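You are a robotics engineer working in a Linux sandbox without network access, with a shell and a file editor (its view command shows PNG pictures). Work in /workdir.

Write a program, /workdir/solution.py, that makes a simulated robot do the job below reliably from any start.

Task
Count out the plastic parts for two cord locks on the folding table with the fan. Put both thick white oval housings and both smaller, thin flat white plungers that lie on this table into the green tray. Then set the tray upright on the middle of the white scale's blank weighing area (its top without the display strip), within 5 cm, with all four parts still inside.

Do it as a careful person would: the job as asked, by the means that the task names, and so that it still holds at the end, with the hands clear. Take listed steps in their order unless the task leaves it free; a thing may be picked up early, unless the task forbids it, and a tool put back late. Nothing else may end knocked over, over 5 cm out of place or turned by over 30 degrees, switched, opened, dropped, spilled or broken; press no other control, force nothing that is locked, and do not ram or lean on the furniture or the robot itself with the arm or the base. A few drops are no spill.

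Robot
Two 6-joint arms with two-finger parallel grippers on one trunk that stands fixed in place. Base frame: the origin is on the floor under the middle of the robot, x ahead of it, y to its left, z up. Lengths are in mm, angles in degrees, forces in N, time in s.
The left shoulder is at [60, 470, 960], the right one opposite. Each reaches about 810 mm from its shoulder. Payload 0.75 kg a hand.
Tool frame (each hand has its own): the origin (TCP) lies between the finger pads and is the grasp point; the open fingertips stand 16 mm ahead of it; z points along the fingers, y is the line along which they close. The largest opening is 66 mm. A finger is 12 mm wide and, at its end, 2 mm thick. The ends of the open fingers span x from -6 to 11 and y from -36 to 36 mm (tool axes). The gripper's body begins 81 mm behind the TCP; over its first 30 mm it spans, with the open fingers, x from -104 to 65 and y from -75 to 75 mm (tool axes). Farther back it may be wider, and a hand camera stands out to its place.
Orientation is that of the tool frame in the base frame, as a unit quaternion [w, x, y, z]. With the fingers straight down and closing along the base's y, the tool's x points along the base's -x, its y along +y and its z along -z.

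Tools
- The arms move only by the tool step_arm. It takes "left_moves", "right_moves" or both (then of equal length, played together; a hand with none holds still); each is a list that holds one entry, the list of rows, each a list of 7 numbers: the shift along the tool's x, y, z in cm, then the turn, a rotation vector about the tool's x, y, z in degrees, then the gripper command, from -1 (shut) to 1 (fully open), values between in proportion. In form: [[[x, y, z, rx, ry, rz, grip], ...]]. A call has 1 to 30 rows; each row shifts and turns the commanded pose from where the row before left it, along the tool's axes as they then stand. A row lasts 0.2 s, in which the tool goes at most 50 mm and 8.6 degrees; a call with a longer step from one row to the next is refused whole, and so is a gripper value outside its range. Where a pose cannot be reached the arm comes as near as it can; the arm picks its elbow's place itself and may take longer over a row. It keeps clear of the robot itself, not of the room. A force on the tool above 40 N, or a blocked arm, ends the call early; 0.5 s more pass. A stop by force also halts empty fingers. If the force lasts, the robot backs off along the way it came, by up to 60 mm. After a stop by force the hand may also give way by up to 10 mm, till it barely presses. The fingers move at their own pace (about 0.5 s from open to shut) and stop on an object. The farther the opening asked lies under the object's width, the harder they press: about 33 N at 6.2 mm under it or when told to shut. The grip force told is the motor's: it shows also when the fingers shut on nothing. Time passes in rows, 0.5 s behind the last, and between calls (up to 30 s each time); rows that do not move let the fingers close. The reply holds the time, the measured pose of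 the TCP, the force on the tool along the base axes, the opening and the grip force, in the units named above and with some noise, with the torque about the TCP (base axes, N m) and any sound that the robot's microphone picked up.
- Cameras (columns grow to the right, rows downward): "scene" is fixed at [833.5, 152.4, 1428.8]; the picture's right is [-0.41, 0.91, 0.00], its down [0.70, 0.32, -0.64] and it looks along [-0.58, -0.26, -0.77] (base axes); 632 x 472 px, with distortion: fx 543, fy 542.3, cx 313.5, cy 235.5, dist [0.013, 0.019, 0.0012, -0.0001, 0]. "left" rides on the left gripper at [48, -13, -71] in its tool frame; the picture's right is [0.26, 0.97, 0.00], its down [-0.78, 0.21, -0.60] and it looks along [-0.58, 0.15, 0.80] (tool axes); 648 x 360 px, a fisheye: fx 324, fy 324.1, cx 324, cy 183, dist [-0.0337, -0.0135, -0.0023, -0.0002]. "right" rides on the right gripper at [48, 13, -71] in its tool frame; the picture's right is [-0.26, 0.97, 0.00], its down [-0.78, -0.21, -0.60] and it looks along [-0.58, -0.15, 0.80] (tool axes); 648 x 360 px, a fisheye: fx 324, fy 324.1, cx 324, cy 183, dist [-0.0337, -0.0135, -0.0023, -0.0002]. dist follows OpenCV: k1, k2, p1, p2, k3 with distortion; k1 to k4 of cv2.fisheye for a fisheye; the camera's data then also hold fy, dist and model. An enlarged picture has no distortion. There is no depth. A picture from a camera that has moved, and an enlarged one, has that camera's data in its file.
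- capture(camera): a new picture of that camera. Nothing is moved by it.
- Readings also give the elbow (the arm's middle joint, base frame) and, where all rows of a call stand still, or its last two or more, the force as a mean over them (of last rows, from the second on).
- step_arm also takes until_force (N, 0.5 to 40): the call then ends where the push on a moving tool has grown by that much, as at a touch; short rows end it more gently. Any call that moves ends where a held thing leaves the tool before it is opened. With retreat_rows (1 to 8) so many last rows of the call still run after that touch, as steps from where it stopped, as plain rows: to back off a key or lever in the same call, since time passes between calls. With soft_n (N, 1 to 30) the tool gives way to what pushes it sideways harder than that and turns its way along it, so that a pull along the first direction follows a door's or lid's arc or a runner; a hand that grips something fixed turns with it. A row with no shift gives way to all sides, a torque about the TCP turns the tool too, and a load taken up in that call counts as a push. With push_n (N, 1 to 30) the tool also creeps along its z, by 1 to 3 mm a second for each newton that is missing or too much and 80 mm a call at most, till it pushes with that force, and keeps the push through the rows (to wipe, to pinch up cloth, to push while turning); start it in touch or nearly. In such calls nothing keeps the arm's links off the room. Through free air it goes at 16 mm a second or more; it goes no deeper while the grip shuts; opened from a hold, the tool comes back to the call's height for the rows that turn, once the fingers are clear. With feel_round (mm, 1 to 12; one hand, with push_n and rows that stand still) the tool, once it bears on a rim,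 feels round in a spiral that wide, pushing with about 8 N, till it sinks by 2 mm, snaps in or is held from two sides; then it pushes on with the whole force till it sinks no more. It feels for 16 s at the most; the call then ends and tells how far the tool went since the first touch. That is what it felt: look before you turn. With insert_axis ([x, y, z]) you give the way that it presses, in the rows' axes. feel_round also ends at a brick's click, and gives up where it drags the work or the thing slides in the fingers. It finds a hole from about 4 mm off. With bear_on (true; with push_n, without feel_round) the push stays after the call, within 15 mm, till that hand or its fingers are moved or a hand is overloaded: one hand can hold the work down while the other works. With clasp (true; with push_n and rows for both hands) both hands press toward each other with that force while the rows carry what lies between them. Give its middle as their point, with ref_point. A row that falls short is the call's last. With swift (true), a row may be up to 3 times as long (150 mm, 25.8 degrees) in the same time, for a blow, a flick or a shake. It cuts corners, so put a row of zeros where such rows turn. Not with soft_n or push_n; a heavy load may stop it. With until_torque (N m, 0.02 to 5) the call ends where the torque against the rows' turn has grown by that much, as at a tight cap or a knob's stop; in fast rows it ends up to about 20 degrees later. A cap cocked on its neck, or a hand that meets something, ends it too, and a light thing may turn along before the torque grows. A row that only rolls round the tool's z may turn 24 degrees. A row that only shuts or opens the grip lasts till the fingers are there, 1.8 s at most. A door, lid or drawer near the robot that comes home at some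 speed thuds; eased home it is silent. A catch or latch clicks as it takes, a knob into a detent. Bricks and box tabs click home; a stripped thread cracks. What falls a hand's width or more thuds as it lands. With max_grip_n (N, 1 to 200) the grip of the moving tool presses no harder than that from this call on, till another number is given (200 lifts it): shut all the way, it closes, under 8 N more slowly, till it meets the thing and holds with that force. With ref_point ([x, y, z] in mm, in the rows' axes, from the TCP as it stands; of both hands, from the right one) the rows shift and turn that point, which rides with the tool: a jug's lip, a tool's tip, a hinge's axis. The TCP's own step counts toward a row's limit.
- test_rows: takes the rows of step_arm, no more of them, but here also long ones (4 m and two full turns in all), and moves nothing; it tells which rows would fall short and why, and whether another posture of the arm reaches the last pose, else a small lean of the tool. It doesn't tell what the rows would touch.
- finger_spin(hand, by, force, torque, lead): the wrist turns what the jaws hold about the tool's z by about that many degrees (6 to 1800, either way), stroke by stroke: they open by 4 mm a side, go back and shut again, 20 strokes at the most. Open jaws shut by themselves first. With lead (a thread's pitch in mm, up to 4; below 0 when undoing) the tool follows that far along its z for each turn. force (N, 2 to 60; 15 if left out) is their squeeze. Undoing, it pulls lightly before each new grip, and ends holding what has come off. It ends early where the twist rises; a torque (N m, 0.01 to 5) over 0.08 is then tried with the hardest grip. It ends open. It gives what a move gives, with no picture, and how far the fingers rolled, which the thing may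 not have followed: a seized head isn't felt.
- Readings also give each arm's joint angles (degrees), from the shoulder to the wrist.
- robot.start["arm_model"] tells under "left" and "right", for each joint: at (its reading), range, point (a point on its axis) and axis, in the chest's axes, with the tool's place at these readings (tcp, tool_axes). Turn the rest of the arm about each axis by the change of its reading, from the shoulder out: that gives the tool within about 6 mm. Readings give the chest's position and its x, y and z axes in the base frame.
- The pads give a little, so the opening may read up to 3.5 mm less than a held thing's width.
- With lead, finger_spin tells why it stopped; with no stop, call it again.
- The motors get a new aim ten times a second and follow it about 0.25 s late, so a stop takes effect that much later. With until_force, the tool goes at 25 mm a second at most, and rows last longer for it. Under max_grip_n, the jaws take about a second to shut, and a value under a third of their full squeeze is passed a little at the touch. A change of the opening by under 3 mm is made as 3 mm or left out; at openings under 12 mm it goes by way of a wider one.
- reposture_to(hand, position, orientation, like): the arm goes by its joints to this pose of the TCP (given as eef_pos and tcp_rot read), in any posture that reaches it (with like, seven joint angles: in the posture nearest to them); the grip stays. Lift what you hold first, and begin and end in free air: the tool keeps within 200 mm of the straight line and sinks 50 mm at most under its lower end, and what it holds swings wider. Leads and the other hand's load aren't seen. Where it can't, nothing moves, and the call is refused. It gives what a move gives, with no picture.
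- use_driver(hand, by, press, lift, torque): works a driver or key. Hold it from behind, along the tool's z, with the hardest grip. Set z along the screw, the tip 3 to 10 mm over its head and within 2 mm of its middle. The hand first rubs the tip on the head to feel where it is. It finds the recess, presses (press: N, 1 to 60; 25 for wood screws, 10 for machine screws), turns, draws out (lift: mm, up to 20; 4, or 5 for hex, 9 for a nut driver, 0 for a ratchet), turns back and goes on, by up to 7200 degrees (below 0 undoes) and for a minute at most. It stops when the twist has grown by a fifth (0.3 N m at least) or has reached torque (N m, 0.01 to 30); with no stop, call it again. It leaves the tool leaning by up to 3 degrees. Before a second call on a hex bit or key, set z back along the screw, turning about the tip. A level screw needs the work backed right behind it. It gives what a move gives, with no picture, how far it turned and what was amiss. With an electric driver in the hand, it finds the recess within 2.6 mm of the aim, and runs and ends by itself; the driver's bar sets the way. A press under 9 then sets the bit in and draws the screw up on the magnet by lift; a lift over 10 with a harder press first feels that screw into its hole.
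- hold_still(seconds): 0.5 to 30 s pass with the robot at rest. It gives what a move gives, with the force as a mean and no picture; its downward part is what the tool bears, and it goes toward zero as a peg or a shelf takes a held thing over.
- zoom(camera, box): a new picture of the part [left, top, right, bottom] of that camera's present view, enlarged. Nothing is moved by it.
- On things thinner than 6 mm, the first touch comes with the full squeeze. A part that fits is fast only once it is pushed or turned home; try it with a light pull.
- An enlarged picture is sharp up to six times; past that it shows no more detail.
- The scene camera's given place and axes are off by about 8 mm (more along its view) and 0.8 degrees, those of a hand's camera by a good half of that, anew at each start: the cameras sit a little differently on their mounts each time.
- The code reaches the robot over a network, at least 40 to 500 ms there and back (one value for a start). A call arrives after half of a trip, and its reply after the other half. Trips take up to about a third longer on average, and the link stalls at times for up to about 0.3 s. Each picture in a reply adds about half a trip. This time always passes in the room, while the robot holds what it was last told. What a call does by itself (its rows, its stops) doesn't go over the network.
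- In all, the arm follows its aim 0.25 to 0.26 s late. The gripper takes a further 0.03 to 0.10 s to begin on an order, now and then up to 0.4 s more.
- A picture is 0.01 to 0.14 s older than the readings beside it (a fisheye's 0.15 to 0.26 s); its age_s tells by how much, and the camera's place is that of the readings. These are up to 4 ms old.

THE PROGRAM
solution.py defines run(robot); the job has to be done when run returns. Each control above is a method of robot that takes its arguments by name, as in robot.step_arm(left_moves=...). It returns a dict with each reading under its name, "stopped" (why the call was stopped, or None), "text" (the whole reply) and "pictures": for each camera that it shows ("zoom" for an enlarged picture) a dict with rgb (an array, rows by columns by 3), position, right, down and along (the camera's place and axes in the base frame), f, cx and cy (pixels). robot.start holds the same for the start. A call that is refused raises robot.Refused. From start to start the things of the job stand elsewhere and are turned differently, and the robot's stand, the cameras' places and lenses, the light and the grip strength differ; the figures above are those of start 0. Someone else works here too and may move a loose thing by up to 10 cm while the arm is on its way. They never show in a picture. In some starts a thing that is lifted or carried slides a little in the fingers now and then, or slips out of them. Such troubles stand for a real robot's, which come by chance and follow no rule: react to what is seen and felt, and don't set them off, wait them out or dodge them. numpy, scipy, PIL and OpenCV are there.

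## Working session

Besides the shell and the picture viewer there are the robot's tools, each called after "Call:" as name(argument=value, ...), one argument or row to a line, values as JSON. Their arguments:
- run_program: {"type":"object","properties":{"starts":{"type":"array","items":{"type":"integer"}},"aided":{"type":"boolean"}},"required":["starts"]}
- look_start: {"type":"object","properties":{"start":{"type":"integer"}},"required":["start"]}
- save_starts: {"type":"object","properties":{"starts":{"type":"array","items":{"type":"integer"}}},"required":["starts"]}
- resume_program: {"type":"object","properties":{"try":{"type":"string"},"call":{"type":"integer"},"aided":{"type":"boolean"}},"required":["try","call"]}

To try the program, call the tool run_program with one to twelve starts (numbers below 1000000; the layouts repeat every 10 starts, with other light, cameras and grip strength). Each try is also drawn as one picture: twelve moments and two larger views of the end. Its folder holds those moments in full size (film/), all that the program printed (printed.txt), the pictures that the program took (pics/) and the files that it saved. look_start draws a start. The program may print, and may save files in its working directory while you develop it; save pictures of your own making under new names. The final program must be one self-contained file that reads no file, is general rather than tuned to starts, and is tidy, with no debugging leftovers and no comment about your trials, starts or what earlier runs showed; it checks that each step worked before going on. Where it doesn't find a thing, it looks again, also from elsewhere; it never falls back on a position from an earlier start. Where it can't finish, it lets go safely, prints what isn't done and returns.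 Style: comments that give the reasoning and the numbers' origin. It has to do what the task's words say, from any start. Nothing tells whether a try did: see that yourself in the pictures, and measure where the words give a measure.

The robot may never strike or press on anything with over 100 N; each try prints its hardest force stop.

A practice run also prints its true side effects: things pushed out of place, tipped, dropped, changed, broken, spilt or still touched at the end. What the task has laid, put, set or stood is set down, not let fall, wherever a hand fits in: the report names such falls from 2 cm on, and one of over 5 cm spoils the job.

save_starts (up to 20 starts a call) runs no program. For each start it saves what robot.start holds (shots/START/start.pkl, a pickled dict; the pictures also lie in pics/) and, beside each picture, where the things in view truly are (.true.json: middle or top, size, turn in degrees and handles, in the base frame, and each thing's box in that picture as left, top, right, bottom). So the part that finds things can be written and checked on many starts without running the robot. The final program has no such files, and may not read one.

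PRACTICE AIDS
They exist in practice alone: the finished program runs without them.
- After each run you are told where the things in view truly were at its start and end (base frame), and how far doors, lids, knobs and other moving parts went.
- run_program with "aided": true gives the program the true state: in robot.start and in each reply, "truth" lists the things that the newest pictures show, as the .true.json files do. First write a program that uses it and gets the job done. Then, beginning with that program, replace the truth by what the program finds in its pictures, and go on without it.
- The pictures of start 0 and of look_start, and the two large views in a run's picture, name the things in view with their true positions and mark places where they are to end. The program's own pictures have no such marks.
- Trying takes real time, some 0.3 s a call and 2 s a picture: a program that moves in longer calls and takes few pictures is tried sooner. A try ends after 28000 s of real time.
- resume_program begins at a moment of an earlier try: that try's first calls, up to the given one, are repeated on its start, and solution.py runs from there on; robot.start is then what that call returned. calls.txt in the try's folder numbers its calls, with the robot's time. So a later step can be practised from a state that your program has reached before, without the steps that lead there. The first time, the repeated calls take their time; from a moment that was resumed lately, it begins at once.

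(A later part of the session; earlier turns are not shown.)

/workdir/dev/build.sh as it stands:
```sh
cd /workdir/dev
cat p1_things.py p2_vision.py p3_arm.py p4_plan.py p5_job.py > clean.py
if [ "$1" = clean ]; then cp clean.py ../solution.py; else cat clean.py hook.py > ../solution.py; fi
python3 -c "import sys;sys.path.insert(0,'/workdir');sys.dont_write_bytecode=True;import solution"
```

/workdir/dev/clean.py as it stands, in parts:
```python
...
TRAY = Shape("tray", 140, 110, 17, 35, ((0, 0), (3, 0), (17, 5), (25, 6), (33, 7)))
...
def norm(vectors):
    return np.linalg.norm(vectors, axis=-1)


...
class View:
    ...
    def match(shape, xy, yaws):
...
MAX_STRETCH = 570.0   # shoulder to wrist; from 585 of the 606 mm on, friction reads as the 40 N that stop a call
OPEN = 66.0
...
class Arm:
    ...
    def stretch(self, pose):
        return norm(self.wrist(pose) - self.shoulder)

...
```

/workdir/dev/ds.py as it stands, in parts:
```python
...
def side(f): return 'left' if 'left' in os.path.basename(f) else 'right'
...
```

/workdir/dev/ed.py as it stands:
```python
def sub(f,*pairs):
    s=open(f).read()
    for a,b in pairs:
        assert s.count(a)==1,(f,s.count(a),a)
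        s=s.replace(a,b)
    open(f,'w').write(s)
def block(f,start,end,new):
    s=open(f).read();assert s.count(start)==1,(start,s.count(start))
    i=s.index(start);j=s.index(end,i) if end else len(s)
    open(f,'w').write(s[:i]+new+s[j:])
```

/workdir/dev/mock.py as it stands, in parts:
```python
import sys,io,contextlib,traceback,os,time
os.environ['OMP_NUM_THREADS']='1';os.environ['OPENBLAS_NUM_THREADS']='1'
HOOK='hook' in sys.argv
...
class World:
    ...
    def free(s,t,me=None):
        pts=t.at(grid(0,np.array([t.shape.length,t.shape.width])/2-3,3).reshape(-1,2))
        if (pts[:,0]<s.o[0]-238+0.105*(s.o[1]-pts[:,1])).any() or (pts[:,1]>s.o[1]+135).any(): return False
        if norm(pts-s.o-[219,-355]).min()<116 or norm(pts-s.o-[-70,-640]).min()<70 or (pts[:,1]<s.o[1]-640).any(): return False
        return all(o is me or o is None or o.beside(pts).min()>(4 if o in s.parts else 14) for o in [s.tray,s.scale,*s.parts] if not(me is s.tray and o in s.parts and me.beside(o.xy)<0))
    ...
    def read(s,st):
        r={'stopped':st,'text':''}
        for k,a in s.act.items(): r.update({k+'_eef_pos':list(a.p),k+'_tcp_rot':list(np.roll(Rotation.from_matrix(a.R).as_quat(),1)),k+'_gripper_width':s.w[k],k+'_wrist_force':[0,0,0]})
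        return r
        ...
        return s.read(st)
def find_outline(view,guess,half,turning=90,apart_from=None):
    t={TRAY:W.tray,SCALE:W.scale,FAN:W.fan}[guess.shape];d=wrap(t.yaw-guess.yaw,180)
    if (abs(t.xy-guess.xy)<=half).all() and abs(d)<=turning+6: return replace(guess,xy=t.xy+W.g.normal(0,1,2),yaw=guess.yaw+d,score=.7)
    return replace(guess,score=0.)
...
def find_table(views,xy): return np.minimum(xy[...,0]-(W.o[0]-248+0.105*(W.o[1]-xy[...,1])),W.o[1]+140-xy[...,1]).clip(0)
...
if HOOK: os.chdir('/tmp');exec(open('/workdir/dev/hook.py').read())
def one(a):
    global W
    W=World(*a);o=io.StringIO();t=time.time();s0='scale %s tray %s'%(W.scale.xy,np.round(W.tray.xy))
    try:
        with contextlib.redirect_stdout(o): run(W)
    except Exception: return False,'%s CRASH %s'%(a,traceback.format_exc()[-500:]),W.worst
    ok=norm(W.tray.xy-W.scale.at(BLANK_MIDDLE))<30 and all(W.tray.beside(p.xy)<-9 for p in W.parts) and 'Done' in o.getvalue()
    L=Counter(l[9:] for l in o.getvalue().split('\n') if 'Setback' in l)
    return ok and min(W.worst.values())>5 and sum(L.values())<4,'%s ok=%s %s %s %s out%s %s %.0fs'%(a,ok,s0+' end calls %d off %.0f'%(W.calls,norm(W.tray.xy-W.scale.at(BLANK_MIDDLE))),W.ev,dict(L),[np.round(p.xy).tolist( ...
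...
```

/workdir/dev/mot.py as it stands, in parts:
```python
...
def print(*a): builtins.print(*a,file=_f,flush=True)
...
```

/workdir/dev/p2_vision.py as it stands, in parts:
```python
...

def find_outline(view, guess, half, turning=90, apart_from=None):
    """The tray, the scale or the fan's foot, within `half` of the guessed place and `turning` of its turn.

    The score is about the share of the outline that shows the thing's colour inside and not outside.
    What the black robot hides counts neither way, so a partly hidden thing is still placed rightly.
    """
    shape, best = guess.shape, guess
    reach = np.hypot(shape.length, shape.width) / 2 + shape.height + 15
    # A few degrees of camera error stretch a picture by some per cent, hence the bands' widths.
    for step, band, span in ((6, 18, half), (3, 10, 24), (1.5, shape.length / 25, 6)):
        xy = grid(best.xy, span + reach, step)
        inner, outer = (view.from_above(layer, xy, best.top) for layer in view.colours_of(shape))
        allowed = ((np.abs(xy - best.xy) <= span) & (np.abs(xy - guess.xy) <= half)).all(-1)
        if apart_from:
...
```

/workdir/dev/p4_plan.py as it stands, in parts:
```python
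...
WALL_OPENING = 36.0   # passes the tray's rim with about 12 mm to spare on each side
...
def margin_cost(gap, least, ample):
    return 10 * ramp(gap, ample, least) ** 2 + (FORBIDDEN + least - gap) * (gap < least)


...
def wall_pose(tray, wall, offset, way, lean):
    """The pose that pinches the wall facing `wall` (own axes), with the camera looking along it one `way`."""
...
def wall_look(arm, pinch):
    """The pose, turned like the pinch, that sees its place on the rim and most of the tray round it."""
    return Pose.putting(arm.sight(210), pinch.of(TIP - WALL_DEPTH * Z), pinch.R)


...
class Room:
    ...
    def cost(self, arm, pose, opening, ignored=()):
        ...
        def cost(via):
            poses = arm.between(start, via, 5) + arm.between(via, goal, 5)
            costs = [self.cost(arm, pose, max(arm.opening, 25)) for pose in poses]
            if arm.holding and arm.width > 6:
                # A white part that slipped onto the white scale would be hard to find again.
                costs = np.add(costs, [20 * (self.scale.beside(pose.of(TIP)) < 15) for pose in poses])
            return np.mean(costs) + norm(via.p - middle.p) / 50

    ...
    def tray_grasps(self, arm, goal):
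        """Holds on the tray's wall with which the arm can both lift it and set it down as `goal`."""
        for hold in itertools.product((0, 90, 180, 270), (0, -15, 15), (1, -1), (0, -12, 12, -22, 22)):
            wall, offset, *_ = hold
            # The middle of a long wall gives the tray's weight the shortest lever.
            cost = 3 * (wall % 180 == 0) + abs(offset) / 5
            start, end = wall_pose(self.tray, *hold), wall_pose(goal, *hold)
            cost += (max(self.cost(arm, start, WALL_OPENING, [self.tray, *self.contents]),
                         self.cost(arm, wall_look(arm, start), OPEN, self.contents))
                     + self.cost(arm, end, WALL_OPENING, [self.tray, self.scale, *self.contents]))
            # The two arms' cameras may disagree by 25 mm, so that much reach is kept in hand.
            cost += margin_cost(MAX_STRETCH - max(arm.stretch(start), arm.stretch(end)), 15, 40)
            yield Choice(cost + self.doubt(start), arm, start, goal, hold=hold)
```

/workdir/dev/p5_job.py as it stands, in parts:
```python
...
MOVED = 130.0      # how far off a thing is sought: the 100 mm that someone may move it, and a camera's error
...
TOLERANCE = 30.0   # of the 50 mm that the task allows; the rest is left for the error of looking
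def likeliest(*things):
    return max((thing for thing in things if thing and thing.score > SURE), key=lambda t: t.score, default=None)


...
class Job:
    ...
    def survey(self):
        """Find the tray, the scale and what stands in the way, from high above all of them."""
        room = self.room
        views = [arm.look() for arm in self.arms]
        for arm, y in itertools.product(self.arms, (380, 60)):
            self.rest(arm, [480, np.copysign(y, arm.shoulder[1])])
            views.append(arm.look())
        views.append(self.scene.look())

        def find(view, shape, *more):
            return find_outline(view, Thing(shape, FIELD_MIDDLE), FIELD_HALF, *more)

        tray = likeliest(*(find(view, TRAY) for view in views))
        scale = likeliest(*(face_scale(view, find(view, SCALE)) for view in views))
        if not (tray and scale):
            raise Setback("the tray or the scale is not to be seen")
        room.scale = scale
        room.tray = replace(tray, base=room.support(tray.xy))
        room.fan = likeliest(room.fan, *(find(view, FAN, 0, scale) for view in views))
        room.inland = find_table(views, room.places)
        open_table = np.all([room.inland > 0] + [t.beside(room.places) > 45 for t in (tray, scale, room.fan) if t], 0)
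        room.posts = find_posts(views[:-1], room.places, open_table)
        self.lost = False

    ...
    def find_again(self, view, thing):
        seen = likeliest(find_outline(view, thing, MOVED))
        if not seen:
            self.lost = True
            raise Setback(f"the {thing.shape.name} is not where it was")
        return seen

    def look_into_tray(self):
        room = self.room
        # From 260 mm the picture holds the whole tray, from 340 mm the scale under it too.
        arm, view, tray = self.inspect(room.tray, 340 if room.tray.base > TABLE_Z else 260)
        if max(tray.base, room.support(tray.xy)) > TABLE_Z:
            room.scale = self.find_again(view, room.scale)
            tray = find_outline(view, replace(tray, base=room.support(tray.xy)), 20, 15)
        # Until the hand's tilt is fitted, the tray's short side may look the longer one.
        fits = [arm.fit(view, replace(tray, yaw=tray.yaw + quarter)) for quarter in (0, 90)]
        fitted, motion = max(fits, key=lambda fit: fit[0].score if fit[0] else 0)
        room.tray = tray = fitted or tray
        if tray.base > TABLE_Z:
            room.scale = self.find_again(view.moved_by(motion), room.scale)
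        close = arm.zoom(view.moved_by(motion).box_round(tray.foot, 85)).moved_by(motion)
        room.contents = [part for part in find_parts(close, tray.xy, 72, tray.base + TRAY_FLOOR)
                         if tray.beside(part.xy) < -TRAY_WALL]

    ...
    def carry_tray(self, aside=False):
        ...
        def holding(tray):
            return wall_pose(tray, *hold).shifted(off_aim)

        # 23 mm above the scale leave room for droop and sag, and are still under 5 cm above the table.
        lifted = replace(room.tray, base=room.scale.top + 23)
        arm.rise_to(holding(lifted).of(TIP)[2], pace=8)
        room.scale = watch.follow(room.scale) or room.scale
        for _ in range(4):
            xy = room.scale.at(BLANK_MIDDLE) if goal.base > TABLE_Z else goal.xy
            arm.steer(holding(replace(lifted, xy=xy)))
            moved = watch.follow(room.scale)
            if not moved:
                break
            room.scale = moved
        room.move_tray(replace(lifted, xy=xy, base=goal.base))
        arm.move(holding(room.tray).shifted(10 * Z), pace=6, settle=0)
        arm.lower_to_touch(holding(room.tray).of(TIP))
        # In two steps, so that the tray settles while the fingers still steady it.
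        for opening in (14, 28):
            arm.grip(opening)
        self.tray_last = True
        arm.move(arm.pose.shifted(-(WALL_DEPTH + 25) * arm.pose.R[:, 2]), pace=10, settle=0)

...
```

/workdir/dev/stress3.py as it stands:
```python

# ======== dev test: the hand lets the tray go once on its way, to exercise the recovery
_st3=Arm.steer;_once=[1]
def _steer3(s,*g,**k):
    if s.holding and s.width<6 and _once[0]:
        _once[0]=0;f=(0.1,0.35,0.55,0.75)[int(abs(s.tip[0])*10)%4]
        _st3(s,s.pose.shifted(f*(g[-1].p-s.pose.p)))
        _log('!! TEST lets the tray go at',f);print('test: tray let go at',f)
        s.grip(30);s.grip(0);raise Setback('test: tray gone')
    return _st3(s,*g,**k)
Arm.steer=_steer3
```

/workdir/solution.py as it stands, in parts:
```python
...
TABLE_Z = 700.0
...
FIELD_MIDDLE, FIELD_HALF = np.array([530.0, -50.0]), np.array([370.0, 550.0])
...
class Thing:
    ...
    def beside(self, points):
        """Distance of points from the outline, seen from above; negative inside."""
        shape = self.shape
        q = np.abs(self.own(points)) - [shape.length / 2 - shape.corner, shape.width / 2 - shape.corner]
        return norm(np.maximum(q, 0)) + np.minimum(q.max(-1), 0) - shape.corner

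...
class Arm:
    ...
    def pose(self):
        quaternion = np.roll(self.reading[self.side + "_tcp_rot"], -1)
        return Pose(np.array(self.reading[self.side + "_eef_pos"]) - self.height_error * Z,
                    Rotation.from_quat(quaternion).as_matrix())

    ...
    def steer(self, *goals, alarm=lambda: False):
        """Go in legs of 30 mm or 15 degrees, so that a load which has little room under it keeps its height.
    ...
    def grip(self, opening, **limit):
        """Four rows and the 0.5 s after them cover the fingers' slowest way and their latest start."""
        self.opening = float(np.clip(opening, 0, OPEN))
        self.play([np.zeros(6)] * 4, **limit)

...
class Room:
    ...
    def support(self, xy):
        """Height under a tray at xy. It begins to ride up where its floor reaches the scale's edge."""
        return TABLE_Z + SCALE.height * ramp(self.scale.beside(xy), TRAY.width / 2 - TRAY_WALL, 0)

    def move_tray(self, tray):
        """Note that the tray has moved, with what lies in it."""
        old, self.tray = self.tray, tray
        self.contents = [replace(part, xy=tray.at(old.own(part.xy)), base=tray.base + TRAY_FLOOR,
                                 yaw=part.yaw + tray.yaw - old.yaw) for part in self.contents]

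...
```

View /workdir/runs/032_start301/film.png

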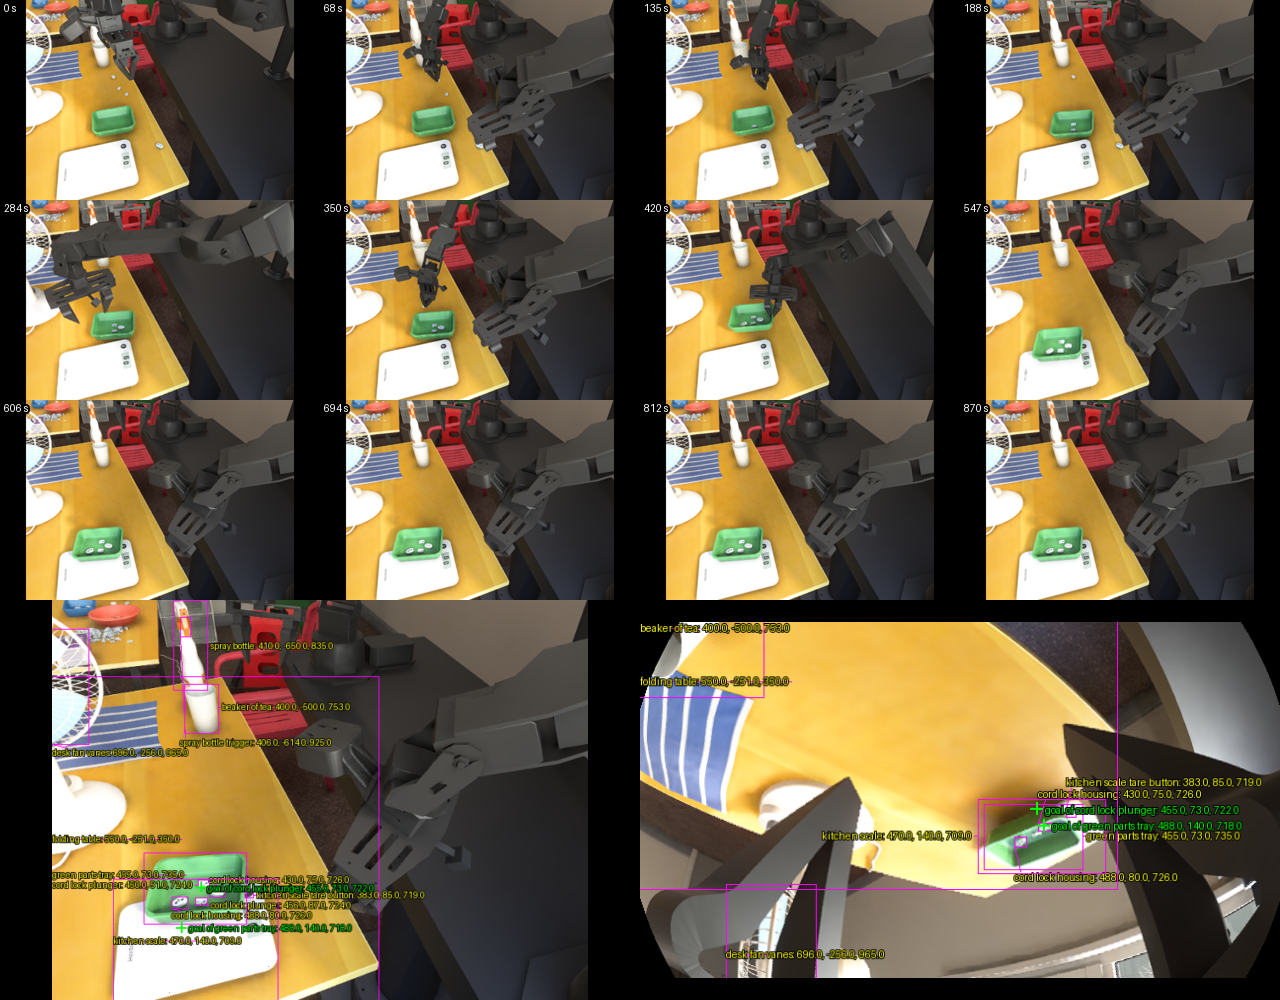

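```bash
cd /workdir/runs; grep -B2 "SETBACK the scale" 032_start305/log.txt | cut -c1-130 | grep -v "^--" | head -12; echo ....; n=$(grep -n "SETBACK the scale" 032_start305/log.txt | tail -1 | cut -d: -f1); sed -n "$n,\$p" 032_start305/log.txt | grep -v "find_mount\|face_scale\|fan(\|find_again" | cut -c1-190 | tail -n +20 | head -80
```

```text
>> find_again  pic126 scale(465,183 y2 b0 s0.43 err[-5 -7]) call 379 t=510
   find_outline pic126 -> scale(455,162 y-2 b0 s0.16 err[-15 -28])
!! SETBACK the scale is not where it was
>> find_again  pic135 scale(455,186 y3 b0 s0.28 err[-15  -4]) call 395 t=554
   find_outline pic135 -> scale(466,163 y-84 b0 s0.22 err[ -4 -27])
!! SETBACK the scale is not where it was
>> find_again  pic143 scale(462,194 y3 b0 s0.56 err[-8  4]) call 409 t=593
   find_outline pic143 -> scale(455,184 y3 b0 s0.22 err[-15  -6])
!! SETBACK the scale is not where it was
>> find_again  pic151 scale(455,184 y3 b0 s0.28 err[-15  -6]) call 423 t=632
   find_outline pic151 -> scale(467,163 y-84 b0 s0.22 err[ -3 -27])
!! SETBACK the scale is not where it was
....
   find_outline pic189 -> scale(740,-152 y86 b0 s0.30 err[ 270 -342])
   find_outline pic190 -> scale(456,190 y0 b0 s0.46 err[-14   0])
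   find_posts -> [(400, -440), (400, -420), (420, -460), (420, -440), (420, -420), (440, -500), (440, -480), (440, -460), (440, -440), (440, -420), (460, -500), (460, -480), (460, -460), (46
>> look_into_tray  call 490 t=812
>> inspect  tray(464,67 y92 b1 s0.57 err[-7 -6]) 340 call 490 t=812
   cheapest -> C(0.0 left P([377.6 122.8 927.6] h-45 t0)   st510)
   move right P([ 265.1 -289.7  933.1] h70 t20) err [ 0.8 -0.  -2.6] F [-9.6 -4.7 -3.5] via P([ 264.8 -290.2  934.9] h62 t20)
   move left P([377.6 122.8 927.6] h-45 t0) err [ 0.8  0.1 -8.3] F [-13.9  16.9  -4.3] via P([321.4 206.7 930.1] h-50 t10)
   find_outline pic191 -> tray(462,67 y92 b1 s0.59 err[-8 -6])
   find_outline pic191 -> scale(455,186 y3 b0 s0.41 err[-15  -4])
   find_outline pic191 -> tray(462,68 y92 b5 s0.66 err[-8 -4])
   fit_outline pic191 -> ('tray(465,46 y91 b5 s0.90 err[ -6 -27])', array([-7.2, -0.4]), -13.9)
   fit_outline pic191 -> ('None', array([0., 0.]), 0.0)
   find_outline pic191 -> scale(464,127 y-88 b0 s0.25 err[ -6 -63])
   find_parts pic192 -> [plunger(482,61 y291 b8 s0.94 err[-12  23]!TYPE) housing(488,12 y51 b8 s0.91 err[ 5 -9]!TYPE) housing(446,-7 y6 b8 s0.88 err[ -5 -28]) plunger(478,-7 y173 b8 s0.76 er
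>> carry_tray  call 494 t=830
>> inspect  scale(464,127 y-88 b0 s0.25 err[ -6 -63]) 340 call 494 t=830
   cheapest -> C(1.6 left P([460.9 229.8 926.2] h-100 t0)   st503)
   move right P([ 265.1 -289.7  933.1] h75 t20) err [ 0.5 -0.5 -0.5] F [-6.1 -6.  -3.5] via P([ 265.5 -289.7  931.8] h72 t20)
   move left P([460.9 229.8 926.2] h-100 t0) err [-3.1 -1.  -1.1] F [-1.4 -0.1 -6.7] via P([419.5 176.9 922.7] h-73 t0)
   find_outline pic193 -> scale(467,180 y-177 b0 s0.50 err[ -3 -10])
   cheapest -> C(-0.9 left P([405.9 196.8 940.2] h-36 t10)   st520)
   move left P([405.9 196.8 940.2] h-36 t10) err [1.9 0.8 1.2] F [-17.   14.   -5.8] via P([431.5 213.6 932.5] h-68 t5)
   find_outline pic194 -> scale(460,186 y-178 b0 s0.64 err[-10  -4])
   fit_outline pic194 -> ('scale(463,185 y-178 b0 s0.27 err[-7 -5])', array([ 0.3, -0.8]), 1.9)
>> choose_tray_move  False call 499 t=845
   cheapest -> C(3.0 left P([420.4  45.9 717.3] h-89 t12)  (90, 0, 1, 0) st534)
>> watch  scale(463,185 y-178 b0 s0.27 err[-7 -5]) left call 499 t=845
   find_outline pic195 -> scale(465,101 y-247 b0 s0.08 err[ -5 -89])
   find_outline pic196 -> scale(456,190 y-181 b0 s0.49 err[-14   0])
   move left P([416.6 251.8 847.5] h-89 t12) err [-1.6 -0.8  2.1] F [ 14.2 -10.9  -2.6] via P([411.9 225.3 893.9] h-63 t4)
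   follow -> None
   fit_outline pic198 -> ('scale(470,190 y-177 b0 s0.29 err[0 0])', array([ 0.4, -0.3]), 1.3)
>> grasp_tray  left [90 0 1 0] call 504 t=852
   move left P([382.8  91.8 844. ] h-89 t12) err [ 1.8  1.8 -0.1] F [-10.7  16.5   0.1] via P([398.9 171.4 846.8] h-89 t12)
   find_outline pic199 -> tray(468,75 y89 b5 s0.41 err[-3  2])
   fit_outline pic199 -> ('tray(469,60 y91 b5 s0.68 err[ -2 -13])', array([-7.6, -1.1]), -9.6)
   move left P([417.2  59.2 754.5] h-89 t12) err [-2.1  0.4 -1.3] F [-12.5  16.8   5.7] via P([400.9  76.4 799.2] h-89 t12)
   find_outline pic200 -> tray(466,72 y91 b5 s0.17 err[-5 -1])
   fit_outline pic200 -> ('tray(468,75 y90 b5 s0.44 err[-3  2])', array([-8.2, -2.1]), -6.1)
   move left P([417.2  74.6 749.6] h-90 t12) err [-1.   0.6 -4.4] F [ 14.  -20.2  -8.2] 
   ease left [745.2, 743.8, 733.7, 726.8, 720.0] err [ 0.8 -1.   2.7] F [-7.3  7.6  4.9]
   TRUTH moved green parts tray [471.0, 73.0, 729.0] -> [477.0, 70.0, 732.0] 90.0 tilt 11 foot 698.0
   grip left 0 -> 2.5 P([426.8  73.1 719.6] h-90 t12)
   TRUTH moved green parts tray [477.0, 70.0, 732.0] -> [476.0, 72.0, 763.0] 90.0 tilt 12 foot 729.0
   move left P([426.8  73.1 755.8] h-90 t12) err [-0.5  1.7 -5.4] F [  8.5 -10.9  -9.7] 
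   TRUTH moved green parts tray [476.0, 72.0, 763.0] -> [476.0, 72.0, 768.0] 90.0 tilt 12 foot 733.0
   move left P([426.3  74.8 755.8] h-90 t12) err [ 0.   0.4 -0.6] F [  9.4 -10.4 -10. ] 
   follow -> None
   TRUTH moved green parts tray [476.0, 72.0, 768.0] -> [469.0, 100.0, 768.0] 90.0 tilt 12 foot 735.0
   TRUTH moved green parts tray [469.0, 100.0, 768.0] -> [468.0, 129.0, 768.0] 90.0 tilt 12 foot 735.0
   TRUTH moved green parts tray [468.0, 129.0, 768.0] -> [464.0, 155.0, 768.0] 90.0 tilt 12 foot 734.0
   TRUTH moved green parts tray [464.0, 155.0, 768.0] -> [460.0, 184.0, 768.0] 90.0 tilt 11 foot 735.0
   steer left [755.2, 756.6, 756.3, 755.7, 756.3] P([410.2 187.7 755.8] h-90 t12) err [ 0.4 -0.6  0.5]
   follow -> None
   TRUTH moved green parts tray [460.0, 184.0, 768.0] -> [460.0, 185.0, 758.0] 89.0 tilt 11 foot 725.0
   move left P([410.2 187.7 742.8] h-90 t12) err [0.8 0.5 2.7] F [-1.9  1.2  4.1] 
   TRUTH moved green parts tray [460.0, 184.0, 756.0] -> [459.0, 187.0, 752.0] 89.0 tilt 12 foot 718.0
   TRUTH moved green parts tray [462.0, 182.0, 748.0] -> [460.0, 184.0, 745.0] 89.0 tilt 7 foot 717.0
   TRUTH moved green parts tray [459.0, 184.0, 744.0] -> [458.0, 185.0, 740.0] 88.0 tilt 3 foot 717.0
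   TRUTH moved green parts tray [458.0, 185.0, 740.0] -> [458.0, 184.0, 737.0] 87.0 tilt 2 foot 718.0
   TRUTH moved green parts tray [458.0, 184.0, 737.0] -> [460.0, 181.0, 738.0] 87.0 tilt 3 foot 718.0
   touch left [745.5, 743.8, 739.7, 738.6, 737.9, 737.4, 735.5, 732.9, 731.1, 727.9, 725.5, 725.7, 725.4] xyerr [ 3.2 -3.8] z 725.3 F [ 2.1 -4.3  3.4]
   TRUTH moved green parts tray [462.0, 179.0, 738.0] -> [463.0, 179.0, 735.0] 86.0 tilt 0 foot 718.0
   grip left 14 -> 13.4 P([412.6 184.3 725. ] h-90 t13)
   grip left 28 -> 27.4 P([411.4 186.  724.6] h-90 t12)
   move left P([401.  186.1 771.4] h-90 t12) err [ 0.5  0.7 -1.1] F [ 11.4 -10.2  -9. ] 
>> next_step  call 539 t=899
   move left P([401.5 186.8 776. ] h-90 t12) err [-1.5  1.5 -0.4] F [ 6.8 -5.  -9.3] 
>> look_into_tray  call 541 t=902
>> inspect  tray(452,189 y90 b18 s0.44 err[-11  10]) 340 call 541 t=902
   cheapest -> C(-0.9 left P([390.7 206.6 958.2] h-36 t10)   st510)
   move right P([ 265.1 -289.7  933.1] h80 t20) err [-0.5  0.2 -0. ] F [-9.9 -4.3 -3.7] via P([ 265.3 -290.   932.8] h78 t20)
   move left P([390.7 206.6 958.2] h-36 t10) err [ 0.9 -0.1  1.2] F [-16.4  12.2  -5.3] via P([394.8 197.5 866.5] h-63 t4)
   find_outline pic203 -> tray(452,173 y89 b18 s0.73 err[-11  -6])
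   find_outline pic203 -> scale(459,186 y-178 b0 s0.67 err[-11  -4])
   find_outline pic203 -> tray(452,173 y89 b18 s0.73 err[-11  -6])
   fit_outline pic203 -> ('tray(461,185 y88 b18 s0.92 err[-2  6])', array([ 3.1, -2.1]), 0.8)
   fit_outline pic203 -> ('None', array([0., 0.]), 0.0)
   find_outline pic203 -> scale(470,199 y-178 b0 s0.56 err[0 9])
```

```bash
cd /workdir/runs; n=$(grep -n "TEST lets" 032_start300/log.txt | cut -d: -f1); sed -n "$n,\$p" 032_start300/log.txt | grep ">> \(search\|carry\|fetch\|grasp_tray\)\|!!\|find_parts.*(\|grip " | cut -c1-230; echo; for s in 300 301 302 303 304 305 306 307 308 309; do echo "$s alarms $(grep -c ALARM 032_start$s/log.txt) blocked $(grep -c BLOCKED 032_start$s/log.txt) $(grep '>> grasp_tray' 032_start$s/log.txt | cut -c15-45 | tr '\n' ' ') maxtilt-in-air $(grep 'TRUTH moved green' 032_start$s/log.txt | awk '$NF>722{print $(NF-2)}' | sort -n | tail -1)"; done
```

```text
!! TEST lets the tray go at 0.55
   grip left 30 -> 29.7 P([426.5  96.8 757.2] h-101 t24)
!! SETBACK the fingers are shut on nothing
!! SETBACK the tray is not where it was
   find_parts pic136 -> [plunger(508,34 y345 b7 s0.93 err[27  1]) housing(468,21 y94 b7 s0.87 err[-13 -12]!TYPE)]
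>> search  call 357 t=562
   find_parts pic189 -> [plunger(509,33 y345 b7 s0.93 err[28  0]) housing(469,20 y94 b7 s0.87 err[-12 -13]!TYPE) plunger(470,0 y-2 b7 s0.70 err[-11 -33])]
>> search  call 433 t=690
   find_parts pic239 -> [plunger(509,32 y345 b7 s0.94 err[28 -1]) housing(469,19 y94 b7 s0.87 err[-12 -14]!TYPE) plunger(470,-1 y-2 b7 s0.68 err[-11 -34])]
>> carry_tray  call 506 t=817
>> grasp_tray  left [180 0 1 12] call 517 t=840
   grip left 0 -> 2.3 P([430.   65.  717.7] h-97 t17)
   grip left 14 -> 13.5 P([430.8 188.5 726.3] h-98 t18)
   grip left 28 -> 27.5 P([430.6 188.1 726.3] h-97 t18)
   find_parts pic251 -> [plunger(516,155 y-8 b21 s0.92 err[-5  5]) housing(476,174 y105 b21 s0.91 err[-3  7]) plunger(480,154 y2 b21 s0.83 err[-4  5])]

300 alarms 1 blocked 0  left [180 -15 1 22] call 317 t  left [180 0 1 12] call 517 t=8  maxtilt-in-air 13
301 alarms 1 blocked 0  left [180 0 1 0] call 360 t=40  maxtilt-in-air 2
302 alarms 1 blocked 0  right [270 0 -1 0] call 310 t=  right [270 0 -1 0] call 344 t=  left [270 15 1 22] call 401 t=  maxtilt-in-air 7
303 alarms 1 blocked 0  left [180 0 1 0] call 288 t=36  left [90 0 -1 0] call 325 t=42  maxtilt-in-air 4
304 alarms 1 blocked 0  left [90 0 1 12] call 309 t=38  left [90 0 1 0] call 345 t=449  maxtilt-in-air 2
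305 alarms 1 blocked 0  left [0 15 -1 12] call 319 t=4  left [90 0 1 0] call 504 t=852  maxtilt-in-air 12
306 alarms 1 blocked 0  right [180 0 1 12] call 356 t=  left [0 0 -1 12] call 390 t=50  maxtilt-in-air 3
307 alarms 1 blocked 0  right [180 0 1 12] call 359 t=  left [270 0 -1 22] call 395 t=  maxtilt-in-air 3
308 alarms 2 blocked 0  left [180 -15 -1 12] call 331   left [270 0 1 0] call 518 t=57  maxtilt-in-air 5
309 alarms 2 blocked 0  left [90 0 1 0] call 397 t=528  left [0 0 -1 0] call 426 t=579  maxtilt-in-air 2
```

```bash
cd /workdir/runs; python3 - <<'E'
import glob,re,numpy as np
for f in sorted(glob.glob('*/log.txt')):
    prev={}
    for l in open(f):
        m=re.match(r'\s*TRUTH moved (.*?) \[(.*?)\] -> \[(.*?)\] (\S+)',l)
        if m:
            a,b=(np.array([float(v) for v in m.group(i).split(',')]) for i in (2,3))
            if np.linalg.norm((a-b)[:2])>38 and abs(a[2]-b[2])<1 and b[2]<720 and 'button' not in m.group(1): print(f,m.group(1),a,b,m.group(4),'prev yaw',prev.get(m.group(1)))
            prev[m.group(1)]=m.group(4)
E
```

```text
009_start5/log.txt green parts tray [465. -40. 717.] [ 490. -109.  717.] 98.0 prev yaw 85.0
```

```bash
cd /workdir/dev && mkdir -p bak32 && cp p*.py bak32/ && python3 - <<'E'
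from ed import *
sub('p2_vision.py',
('def find_outline(view, guess, half, turning=90, apart_from=None):','def find_outline(view, guess, half, turning=45, apart_from=None):'),
('''    What the black robot hides counts neither way, so a partly hidden thing is still placed rightly.
''','''    What the black robot hides counts neither way, so a partly hidden thing is still placed rightly. It
    might fit as well crosswise, which is why a thing that is known is not sought a quarter turn off.
'''))
sub('p5_job.py',
('''        def find(view, shape, *more):
            return find_outline(view, Thing(shape, FIELD_MIDDLE), FIELD_HALF, *more)
''','''        def find(view, shape, turning=90, apart_from=None):
            return find_outline(view, Thing(shape, FIELD_MIDDLE), FIELD_HALF, turning, apart_from)
'''),
('''        if not (tray and scale):
''','''        if room.scale and not scale:
            # The tray may have come to hide the button. The scale then faces about as it did.
            scale = likeliest(*(find_outline(view, room.scale, MOVED) for view in views))
        if not (tray and scale):
'''),
('''            room.scale = self.find_again(view, room.scale)
            tray = find''','''            # If the tray only lies on its edge, too little of the scale may be in the picture.
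            room.scale = likeliest(find_outline(view, room.scale, MOVED)) or room.scale
            tray = find'''),
('''        if tray.base > TABLE_Z:
            room.scale = self.find_again(view.moved_by''','''        # Whether the tray is in its place is judged from this one view of both, so the camera's error cancels.
        if room.scale.beside(tray.xy) < -TOLERANCE:
            room.scale = self.find_again(view.moved_by'''),
('''            arm.steer(holding(replace(lifted, xy=xy)))
''','''            try:
                arm.steer(holding(replace(lifted, xy=xy)))
            except Setback:
                # A tray that has slipped is to be sought where the hand has got to.
                xy = lifted.xy + (arm.pose.p - holding(lifted).p)[:2]
                room.move_tray(replace(lifted, xy=xy, base=room.support(xy)))
                raise
'''))
sub('mock.py',('def find_outline(view,guess,half,turning=90,','def find_outline(view,guess,half,turning=45,'))
sub('stress3.py',("(0.1,0.35,0.55,0.75)","(0.35,0.45,0.55,0.62)"),("s.grip(30);s.grip(0);raise","s.grip(30);raise"))
E
grep -n "find_outline(" p*.py; sh build.sh clean; python3 mock.py 0 10 0; python3 mock.py 10 40 1
sh build.sh; cat stress3.py >> ../solution.py; cd ..; python3 -B -c "import solution"
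```

```text
p2_vision.py:123:def find_outline(view, guess, half, turning=45, apart_from=None):
p5_job.py:22:        sightings = {camera: find_outline(view, thing, MOVED) for camera, view in views.items()}
p5_job.py:37:            after = find_outline(view, before, MOVED)
p5_job.py:121:            return find_outline(view, Thing(shape, FIELD_MIDDLE), FIELD_HALF, turning, apart_from)
p5_job.py:127:            scale = likeliest(*(find_outline(view, room.scale, MOVED) for view in views))
p5_job.py:150:        seen = likeliest(find_outline(view, thing, MOVED))
p5_job.py:162:            room.scale = likeliest(find_outline(view, room.scale, MOVED)) or room.scale
p5_job.py:163:            tray = find_outline(view, replace(tray, base=room.support(tray.xy)), 20, 15)
p5_job.py:234:            fitted, motion = arm.fit(view, find_outline(view, room.tray, 30, 7.5))
p5_job.py:238:            room.scale = likeliest(find_outline(view, room.scale, 25, 7.5)) or room.scale
p5_job.py:360:            seen, _ = arm.fit(view, find_outline(view, room.tray, doubt, turning))
10 of 10 {'fan': 33, 'beaker': 37, 'bottle': 99, 'bench': 19, 'hand': 80}
(25, 1) ok=True scale [470. 140.] tray [ 390. -115.] end calls 319 off 1 ['slip1'] {'slipped': 1, 'the fingers closed to 2 mm, which is not the housing': 2, 'there is no safe way to grasp the part': 1} out[] {} 16s
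(30, 1) ok=True scale [420. 140.] tray [ 379. -129.] end calls 246 off 3 ['moved plunger [242. -34.] at call 96'] {} out[] {'fan': 3} 10s
(31, 1) ok=True scale [470. 290.] tray [396.  87.] end calls 362 off 2 ['moved tray [365.  22.] at call 8', 'slip0'] {'slipped': 1, 'the fingers closed to 2 mm, which is not the housing': 3} out[] {} 18s
(33, 1) ok=False scale [520. 190.] tray [491.  14.] end calls 325 off 186 ['slip0', 'moved tray [545.   4.] at call 103'] {'slipped': 1, 'the fingers closed to 2 mm, which is not the housing': 3, 'the tray no longer stands as it did': 1, 'there is no safe way to carry the tray': 11} out[] {} 77s
(38, 1) ok=True scale [420. 190.] tray [362.  -7.] end calls 314 off 4 ['moved scale [343. 192.] at call 4', 'slip2'] {'slipped': 1, 'the fingers closed to 2 mm, which is not the plunger': 2, 'there is no safe way to grasp the part': 1} out[] {'bench': 12} 18s
25 of 30 {'fan': 3, 'beaker': 11, 'bottle': 28, 'bench': 8, 'hand': 51}
```

```bash
cd /workdir/dev && python3 mock.py 33 34 1 hook >/dev/null; n=$(grep -n ">> carry_tray" /tmp/log.txt | head -1 | cut -d: -f1); sed -n "$((n-30)),$((n+60))p" /tmp/log.txt | cut -c1-170 | grep -v "find_again\|   move"
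```

```text
   find_parts pic62 -> [housing(416,28 y196 b0 s0.90)]
   find_parts pic63 -> [housing(416,28 y196 b0 s0.90)]
   find_parts pic64 -> [housing(416,28 y196 b0 s0.90)]
   touch left [711.7, 709.7, 707.7, 705.7, 703.7, 701.7, 700.0, 700.0, 700.0] xyerr [-0.  0.] z 700.0 F [0 0 0]
   FELT -1.7 total -1.7 lean -20
   find_parts pic65 -> [housing(416,28 y196 b0 s0.90)]
   grip left 0 -> 2 P([417.6  28.4 701.7] h-174 t20)
!! SETBACK the fingers closed to 2 mm, which is not the housing
>> next_step  call 158 t=0
   touch left [701.7, 701.7, 701.7] xyerr [-0.  0.] z 701.7 F [0 0 0]
   grip left 22 -> 22.0 P([417.6  28.4 701.7] h-174 t20)
>> look_into_tray  call 164 t=0
>> inspect  tray(497,14 y4 b0 s0.70) 260 call 164 t=0
   cheapest -> C(1.6 left P([422.1  63.7 835.3] h-46 t10)   st520)
   find_outline pic66 -> tray(491,16 y4 b0 s0.70)
   find_outline pic66 -> tray(491,16 y4 b0 s0.70)
   fit_outline pic66 -> ('tray(491,16 y4 b0 s0.70)', array([0., 0.]), 0.0)
   find_outline pic66 -> tray(491,16 y94 b0 s0.00)
   fit_outline pic66 -> ('None', array([0., 0.]), 0.0)
   find_parts pic67 -> []
>> search  call 167 t=0
   find_parts pic69 -> [housing(415,28 y196 b0 s0.90)]
>> fetch  housing(415,28 y196 b0 s0.90) call 169 t=0
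>> carry_tray  call 169 t=0
>> inspect  scale(520,191 y0 b0 s0.70) 340 call 169 t=0
   cheapest -> C(0.0 left P([423.3 215.4 921. ] h-31 t0)   st483)
   find_outline pic70 -> scale(520,190 y0 b0 s0.70)
   find_outline pic70 -> scale(519,191 y0 b0 s0.70)
   fit_outline pic70 -> ('scale(519,191 y0 b0 s0.70)', array([0., 0.]), 0.0)
>> choose_tray_move  True call 172 t=0
   cheapest -> C(16.6 right P([432.2   0.8 713. ] h97 t17)  (180, 15, -1, 12) st543)
>> watch  scale(519,191 y0 b0 s0.70) right call 172 t=0
   find_outline pic71 -> scale(521,190 y0 b0 s0.70)
   find_outline pic72 -> scale(519,189 y0 b0 s0.70)
>> grasp_tray  right [180 15 -1 12] call 175 t=0
   find_outline pic73 -> tray(491,16 y4 b0 s0.00)
   find_outline pic73 -> tray(491,16 y4 b0 s0.00)
   fit_outline pic73 -> ('None', array([0., 0.]), 0.0)
!! SETBACK the tray no longer stands as it did
>> next_step  call 177 t=0
>> look_into_tray  call 177 t=0
>> inspect  tray(491,16 y4 b0 s0.70) 260 call 177 t=0
   cheapest -> C(1.6 left P([416.3  66.  835.3] h-47 t10)   st514)
   find_outline pic74 -> tray(546,3 y27 b0 s0.70)
   cheapest -> C(43.8 right P([454.  -59.6 818. ] h44 t20)   st504)
   find_outline pic75 -> tray(542,3 y27 b0 s0.70)
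   find_outline pic75 -> tray(544,6 y27 b0 s0.70)
   fit_outline pic75 -> ('tray(544,6 y27 b0 s0.70)', array([0., 0.]), 0.0)
   find_outline pic75 -> tray(542,3 y117 b0 s0.00)
   fit_outline pic75 -> ('None', array([0., 0.]), 0.0)
   find_parts pic76 -> []
>> search  call 184 t=0
   find_parts pic78 -> [housing(415,28 y196 b0 s0.90)]
>> fetch  housing(415,28 y196 b0 s0.90) call 186 t=0
>> watch  tray(544,6 y27 b0 s0.70) left call 186 t=0
   find_outline pic79 -> tray(543,3 y27 b0 s0.70)
   find_outline pic80 -> tray(544,3 y27 b0 s0.70)
>> choose_grasp  left housing(415,28 y196 b0 s0.90)  call 189 t=0
   cheapest -> C(0.7 left P([378.3  53.4 803.2] h-51 t0)   st533)
   follow -> None
   find_outline pic81 -> tray(544,3 y27 b0 s0.70)
   find_outline pic81 -> tray(544,3 y27 b0 s0.70)
   fit_outline pic81 -> ('tray(544,3 y27 b0 s0.70)', array([0., 0.]), 0.0)
   find_parts pic81 -> [housing(416,28 y196 b0 s0.90)]
   cheapest -> C(5.5 left P([416.2  27.6 700. ] h-74 t20) 24  st509)
>> pick  C(5.5 left P([416.2  27.6 700. ] h-74 t20) 24  st509) call 193 t=0
   find_parts pic84 -> [housing(415,28 y196 b0 s0.90)]
   find_parts pic85 -> [housing(415,27 y196 b0 s0.90)]
```

```bash
cd /workdir/dev && cat > t_reach.py <<'E'
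import sys,os
os.environ['OMP_NUM_THREADS']='1';os.environ['OPENBLAS_NUM_THREADS']='1'
src=open('mock.py').read().split("def one(a)")[0]
exec(src)
W=World(6,0);J=Job(W);room=J.room
room.scale=W.scale;room.fan=W.fan;room.inland=find_table(None,room.places)
def best(arm,goal,leans,offs):
    out=[]
    for hold in itertools.product((0,90,180,270),offs,(1,-1),leans):
        start,end=wall_pose(room.tray,*hold),wall_pose(goal,*hold)
        if arm.stretch(start)>575: continue
        a,b,c=room.cost(arm,start,WALL_OPENING,[room.tray]),room.cost(arm,wall_look(arm,start),OPEN),room.cost(arm,end,WALL_OPENING,[room.tray,room.scale])
        d=margin_cost(MAX_STRETCH-max(arm.stretch(start),arm.stretch(end)),15,40)
        out.append((round(max(a,b)+c+d),arm.side[0],hold,round(a),round(b),round(c),round(d)))
    return min(out,default=(999,))
for xy in((520,0),(545,4),(570,0),(545,-50),(570,-50),(545,-100)):
  for yaw in (0,27,-25,90):
    room.tray=Thing(TRAY,np.array(xy,float),yaw)
    goal=replace(room.tray,xy=np.array([440.,-20]))
    print(xy,yaw,W.free(room.tray,W.tray),*[min(best(a,goal,l,o) for a in J.arms) for l,o in(((0,-12,12,-22,22),(0,-15,15)),((0,-12,12,-22,22,-32,32),(0,-15,15,-30,30)))])
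E
python3 t_reach.py
```

```text
(520, 0) 0 True (5, 'l', (180, -15, 1, 22), 3, 2, 2, 0) (5, 'l', (90, 30, -1, 22), 3, 2, 3, 0)
(520, 0) 27 True (11, 'r', (180, 0, -1, 22), 6, 5, 3, 3) (8, 'r', (180, 30, -1, 12), 4, 3, 2, 2)
(520, 0) -25 True (8, 'l', (180, -15, 1, 22), 4, 3, 3, 1) (6, 'l', (180, -30, 1, 22), 3, 3, 3, 0)
(520, 0) 90 True (6, 'l', (0, 15, -1, 22), 3, 2, 2, 0) (5, 'l', (0, 30, -1, 22), 3, 2, 3, 0)
(545, 4) 0 True (12, 'l', (180, -15, 1, 22), 6, 2, 2, 3) (6, 'l', (180, -30, 1, 22), 3, 2, 3, 0)
(545, 4) 27 True (137, 'r', (180, 15, -1, 22), 15, 19, 3, 116) (21, 'l', (180, -30, 1, 22), 10, 2, 2, 9)
(545, 4) -25 True (23, 'l', (180, -15, 1, 22), 11, 3, 3, 9) (18, 'l', (180, -30, 1, 22), 9, 3, 3, 7)
(545, 4) 90 True (14, 'l', (0, 15, -1, 22), 8, 2, 2, 4) (7, 'l', (0, 30, -1, 22), 4, 2, 3, 0)
(570, 0) 0 True (141, 'l', (180, -15, 1, 22), 19, 2, 2, 120) (21, 'l', (90, 30, -1, 32), 9, 4, 7, 5)
(570, 0) 27 True (999,) (28, 'l', (180, -30, 1, 32), 8, 11, 13, 4)
(570, 0) -25 True (370, 'l', (180, -15, -1, -22), 234, 18, 6, 130) (134, 'r', (180, 30, -1, 32), 7, 12, 120, 3)
(570, 0) 90 True (144, 'l', (0, 15, -1, 22), 20, 2, 2, 122) (16, 'l', (0, 30, -1, 32), 6, 4, 10, 1)
(545, -50) 0 True (4, 'r', (180, 15, -1, 12), 2, 1, 1, 0) (3, 'r', (180, 30, -1, 12), 1, 1, 1, 0)
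(545, -50) 27 True (6, 'r', (180, 15, -1, 0), 3, 2, 1, 2) (6, 'r', (180, 15, -1, 0), 3, 2, 1, 2)
(545, -50) -25 True (5, 'r', (180, 15, -1, 22), 2, 2, 2, 0) (5, 'r', (180, 15, -1, 22), 2, 2, 2, 0)
(545, -50) 90 True (6, 'r', (90, 0, -1, 22), 3, 2, 3, 0) (4, 'r', (90, 30, -1, 12), 3, 1, 1, 0)
(570, -50) 0 True (9, 'r', (180, 15, -1, 22), 5, 3, 5, 0) (9, 'r', (180, 15, -1, 22), 5, 3, 5, 0)
(570, -50) 27 True (29, 'r', (180, 0, -1, 12), 14, 18, 2, 9) (28, 'r', (180, 30, -1, 0), 16, 14, 1, 10)
(570, -50) -25 True (14, 'r', (180, 15, -1, 22), 7, 2, 2, 5) (6, 'r', (180, 30, -1, 22), 3, 2, 3, 0)
(570, -50) 90 True (18, 'r', (90, 15, -1, 22), 12, 5, 4, 3) (15, 'r', (90, 30, -1, 22), 10, 5, 5, 0)
(545, -100) 0 True (2, 'r', (180, 15, -1, 0), 1, 1, 1, 0) (2, 'r', (180, 15, -1, 0), 1, 1, 1, 0)
(545, -100) 27 True (2, 'r', (180, -15, -1, 0), 1, 1, 1, 0) (2, 'r', (180, -30, -1, 0), 1, 1, 1, 0)
(545, -100) -25 True (2, 'r', (180, 15, -1, 12), 1, 1, 1, 0) (2, 'r', (180, 15, -1, 12), 1, 1, 1, 0)
(545, -100) 90 True (4, 'r', (90, -15, -1, 12), 2, 1, 1, 0) (3, 'r', (90, 30, -1, 0), 2, 1, 1, 0)
```

```bash
cd /workdir/dev && python3 - <<'E'
from ed import *
sub('p4_plan.py',
('''        for hold in itertools.product((0, 90, 180, 270), (0, -15, 15), (1, -1), (0, -12, 12, -22, 22)):
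            wall, offset, *_ = hold
            # The middle of a long wall gives the tray's weight the shortest lever.
            cost = 3 * (wall % 180 == 0) + abs(offset) / 5
''','''        for hold in itertools.product((0, 90, 180, 270), (0, -15, 15, -30, 30), (1, -1), (0, -12, 12, -22, 22, 32)):
            wall, offset, _, lean = hold
            # The middle of a long wall gives the tray's weight the shortest lever. A hold near a corner or
            # with a steep lean is a last resort, which gains some 25 mm of reach.
            cost = 3 * (wall % 180 == 0) + abs(offset) / 5 + 35 * (abs(offset) > 15 or lean > 22)
'''))
E
sh build.sh clean; awk 'length>120' clean.py; python3 mock.py 0 10 0; python3 mock.py 33 34 1 v
sh build.sh; cat stress3.py >> ../solution.py; cd ..; python3 -B -c "import solution"
```

```text
10 of 10 {'fan': 33, 'beaker': 37, 'bottle': 99, 'bench': 19, 'hand': 80}
(33, 1) ok=True scale [520. 190.] tray [491.  14.] end calls 317 off 2 ['slip0', 'moved tray [545.   4.] at call 103'] {'slipped': 1, 'the fingers closed to 2 mm, which is not the housing': 3, 'the tray no longer stands as it did': 1} out[] {} 14s
0 of 1 {'fan': 54, 'beaker': 28, 'bottle': 144, 'bench': 43, 'hand': 140}
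```

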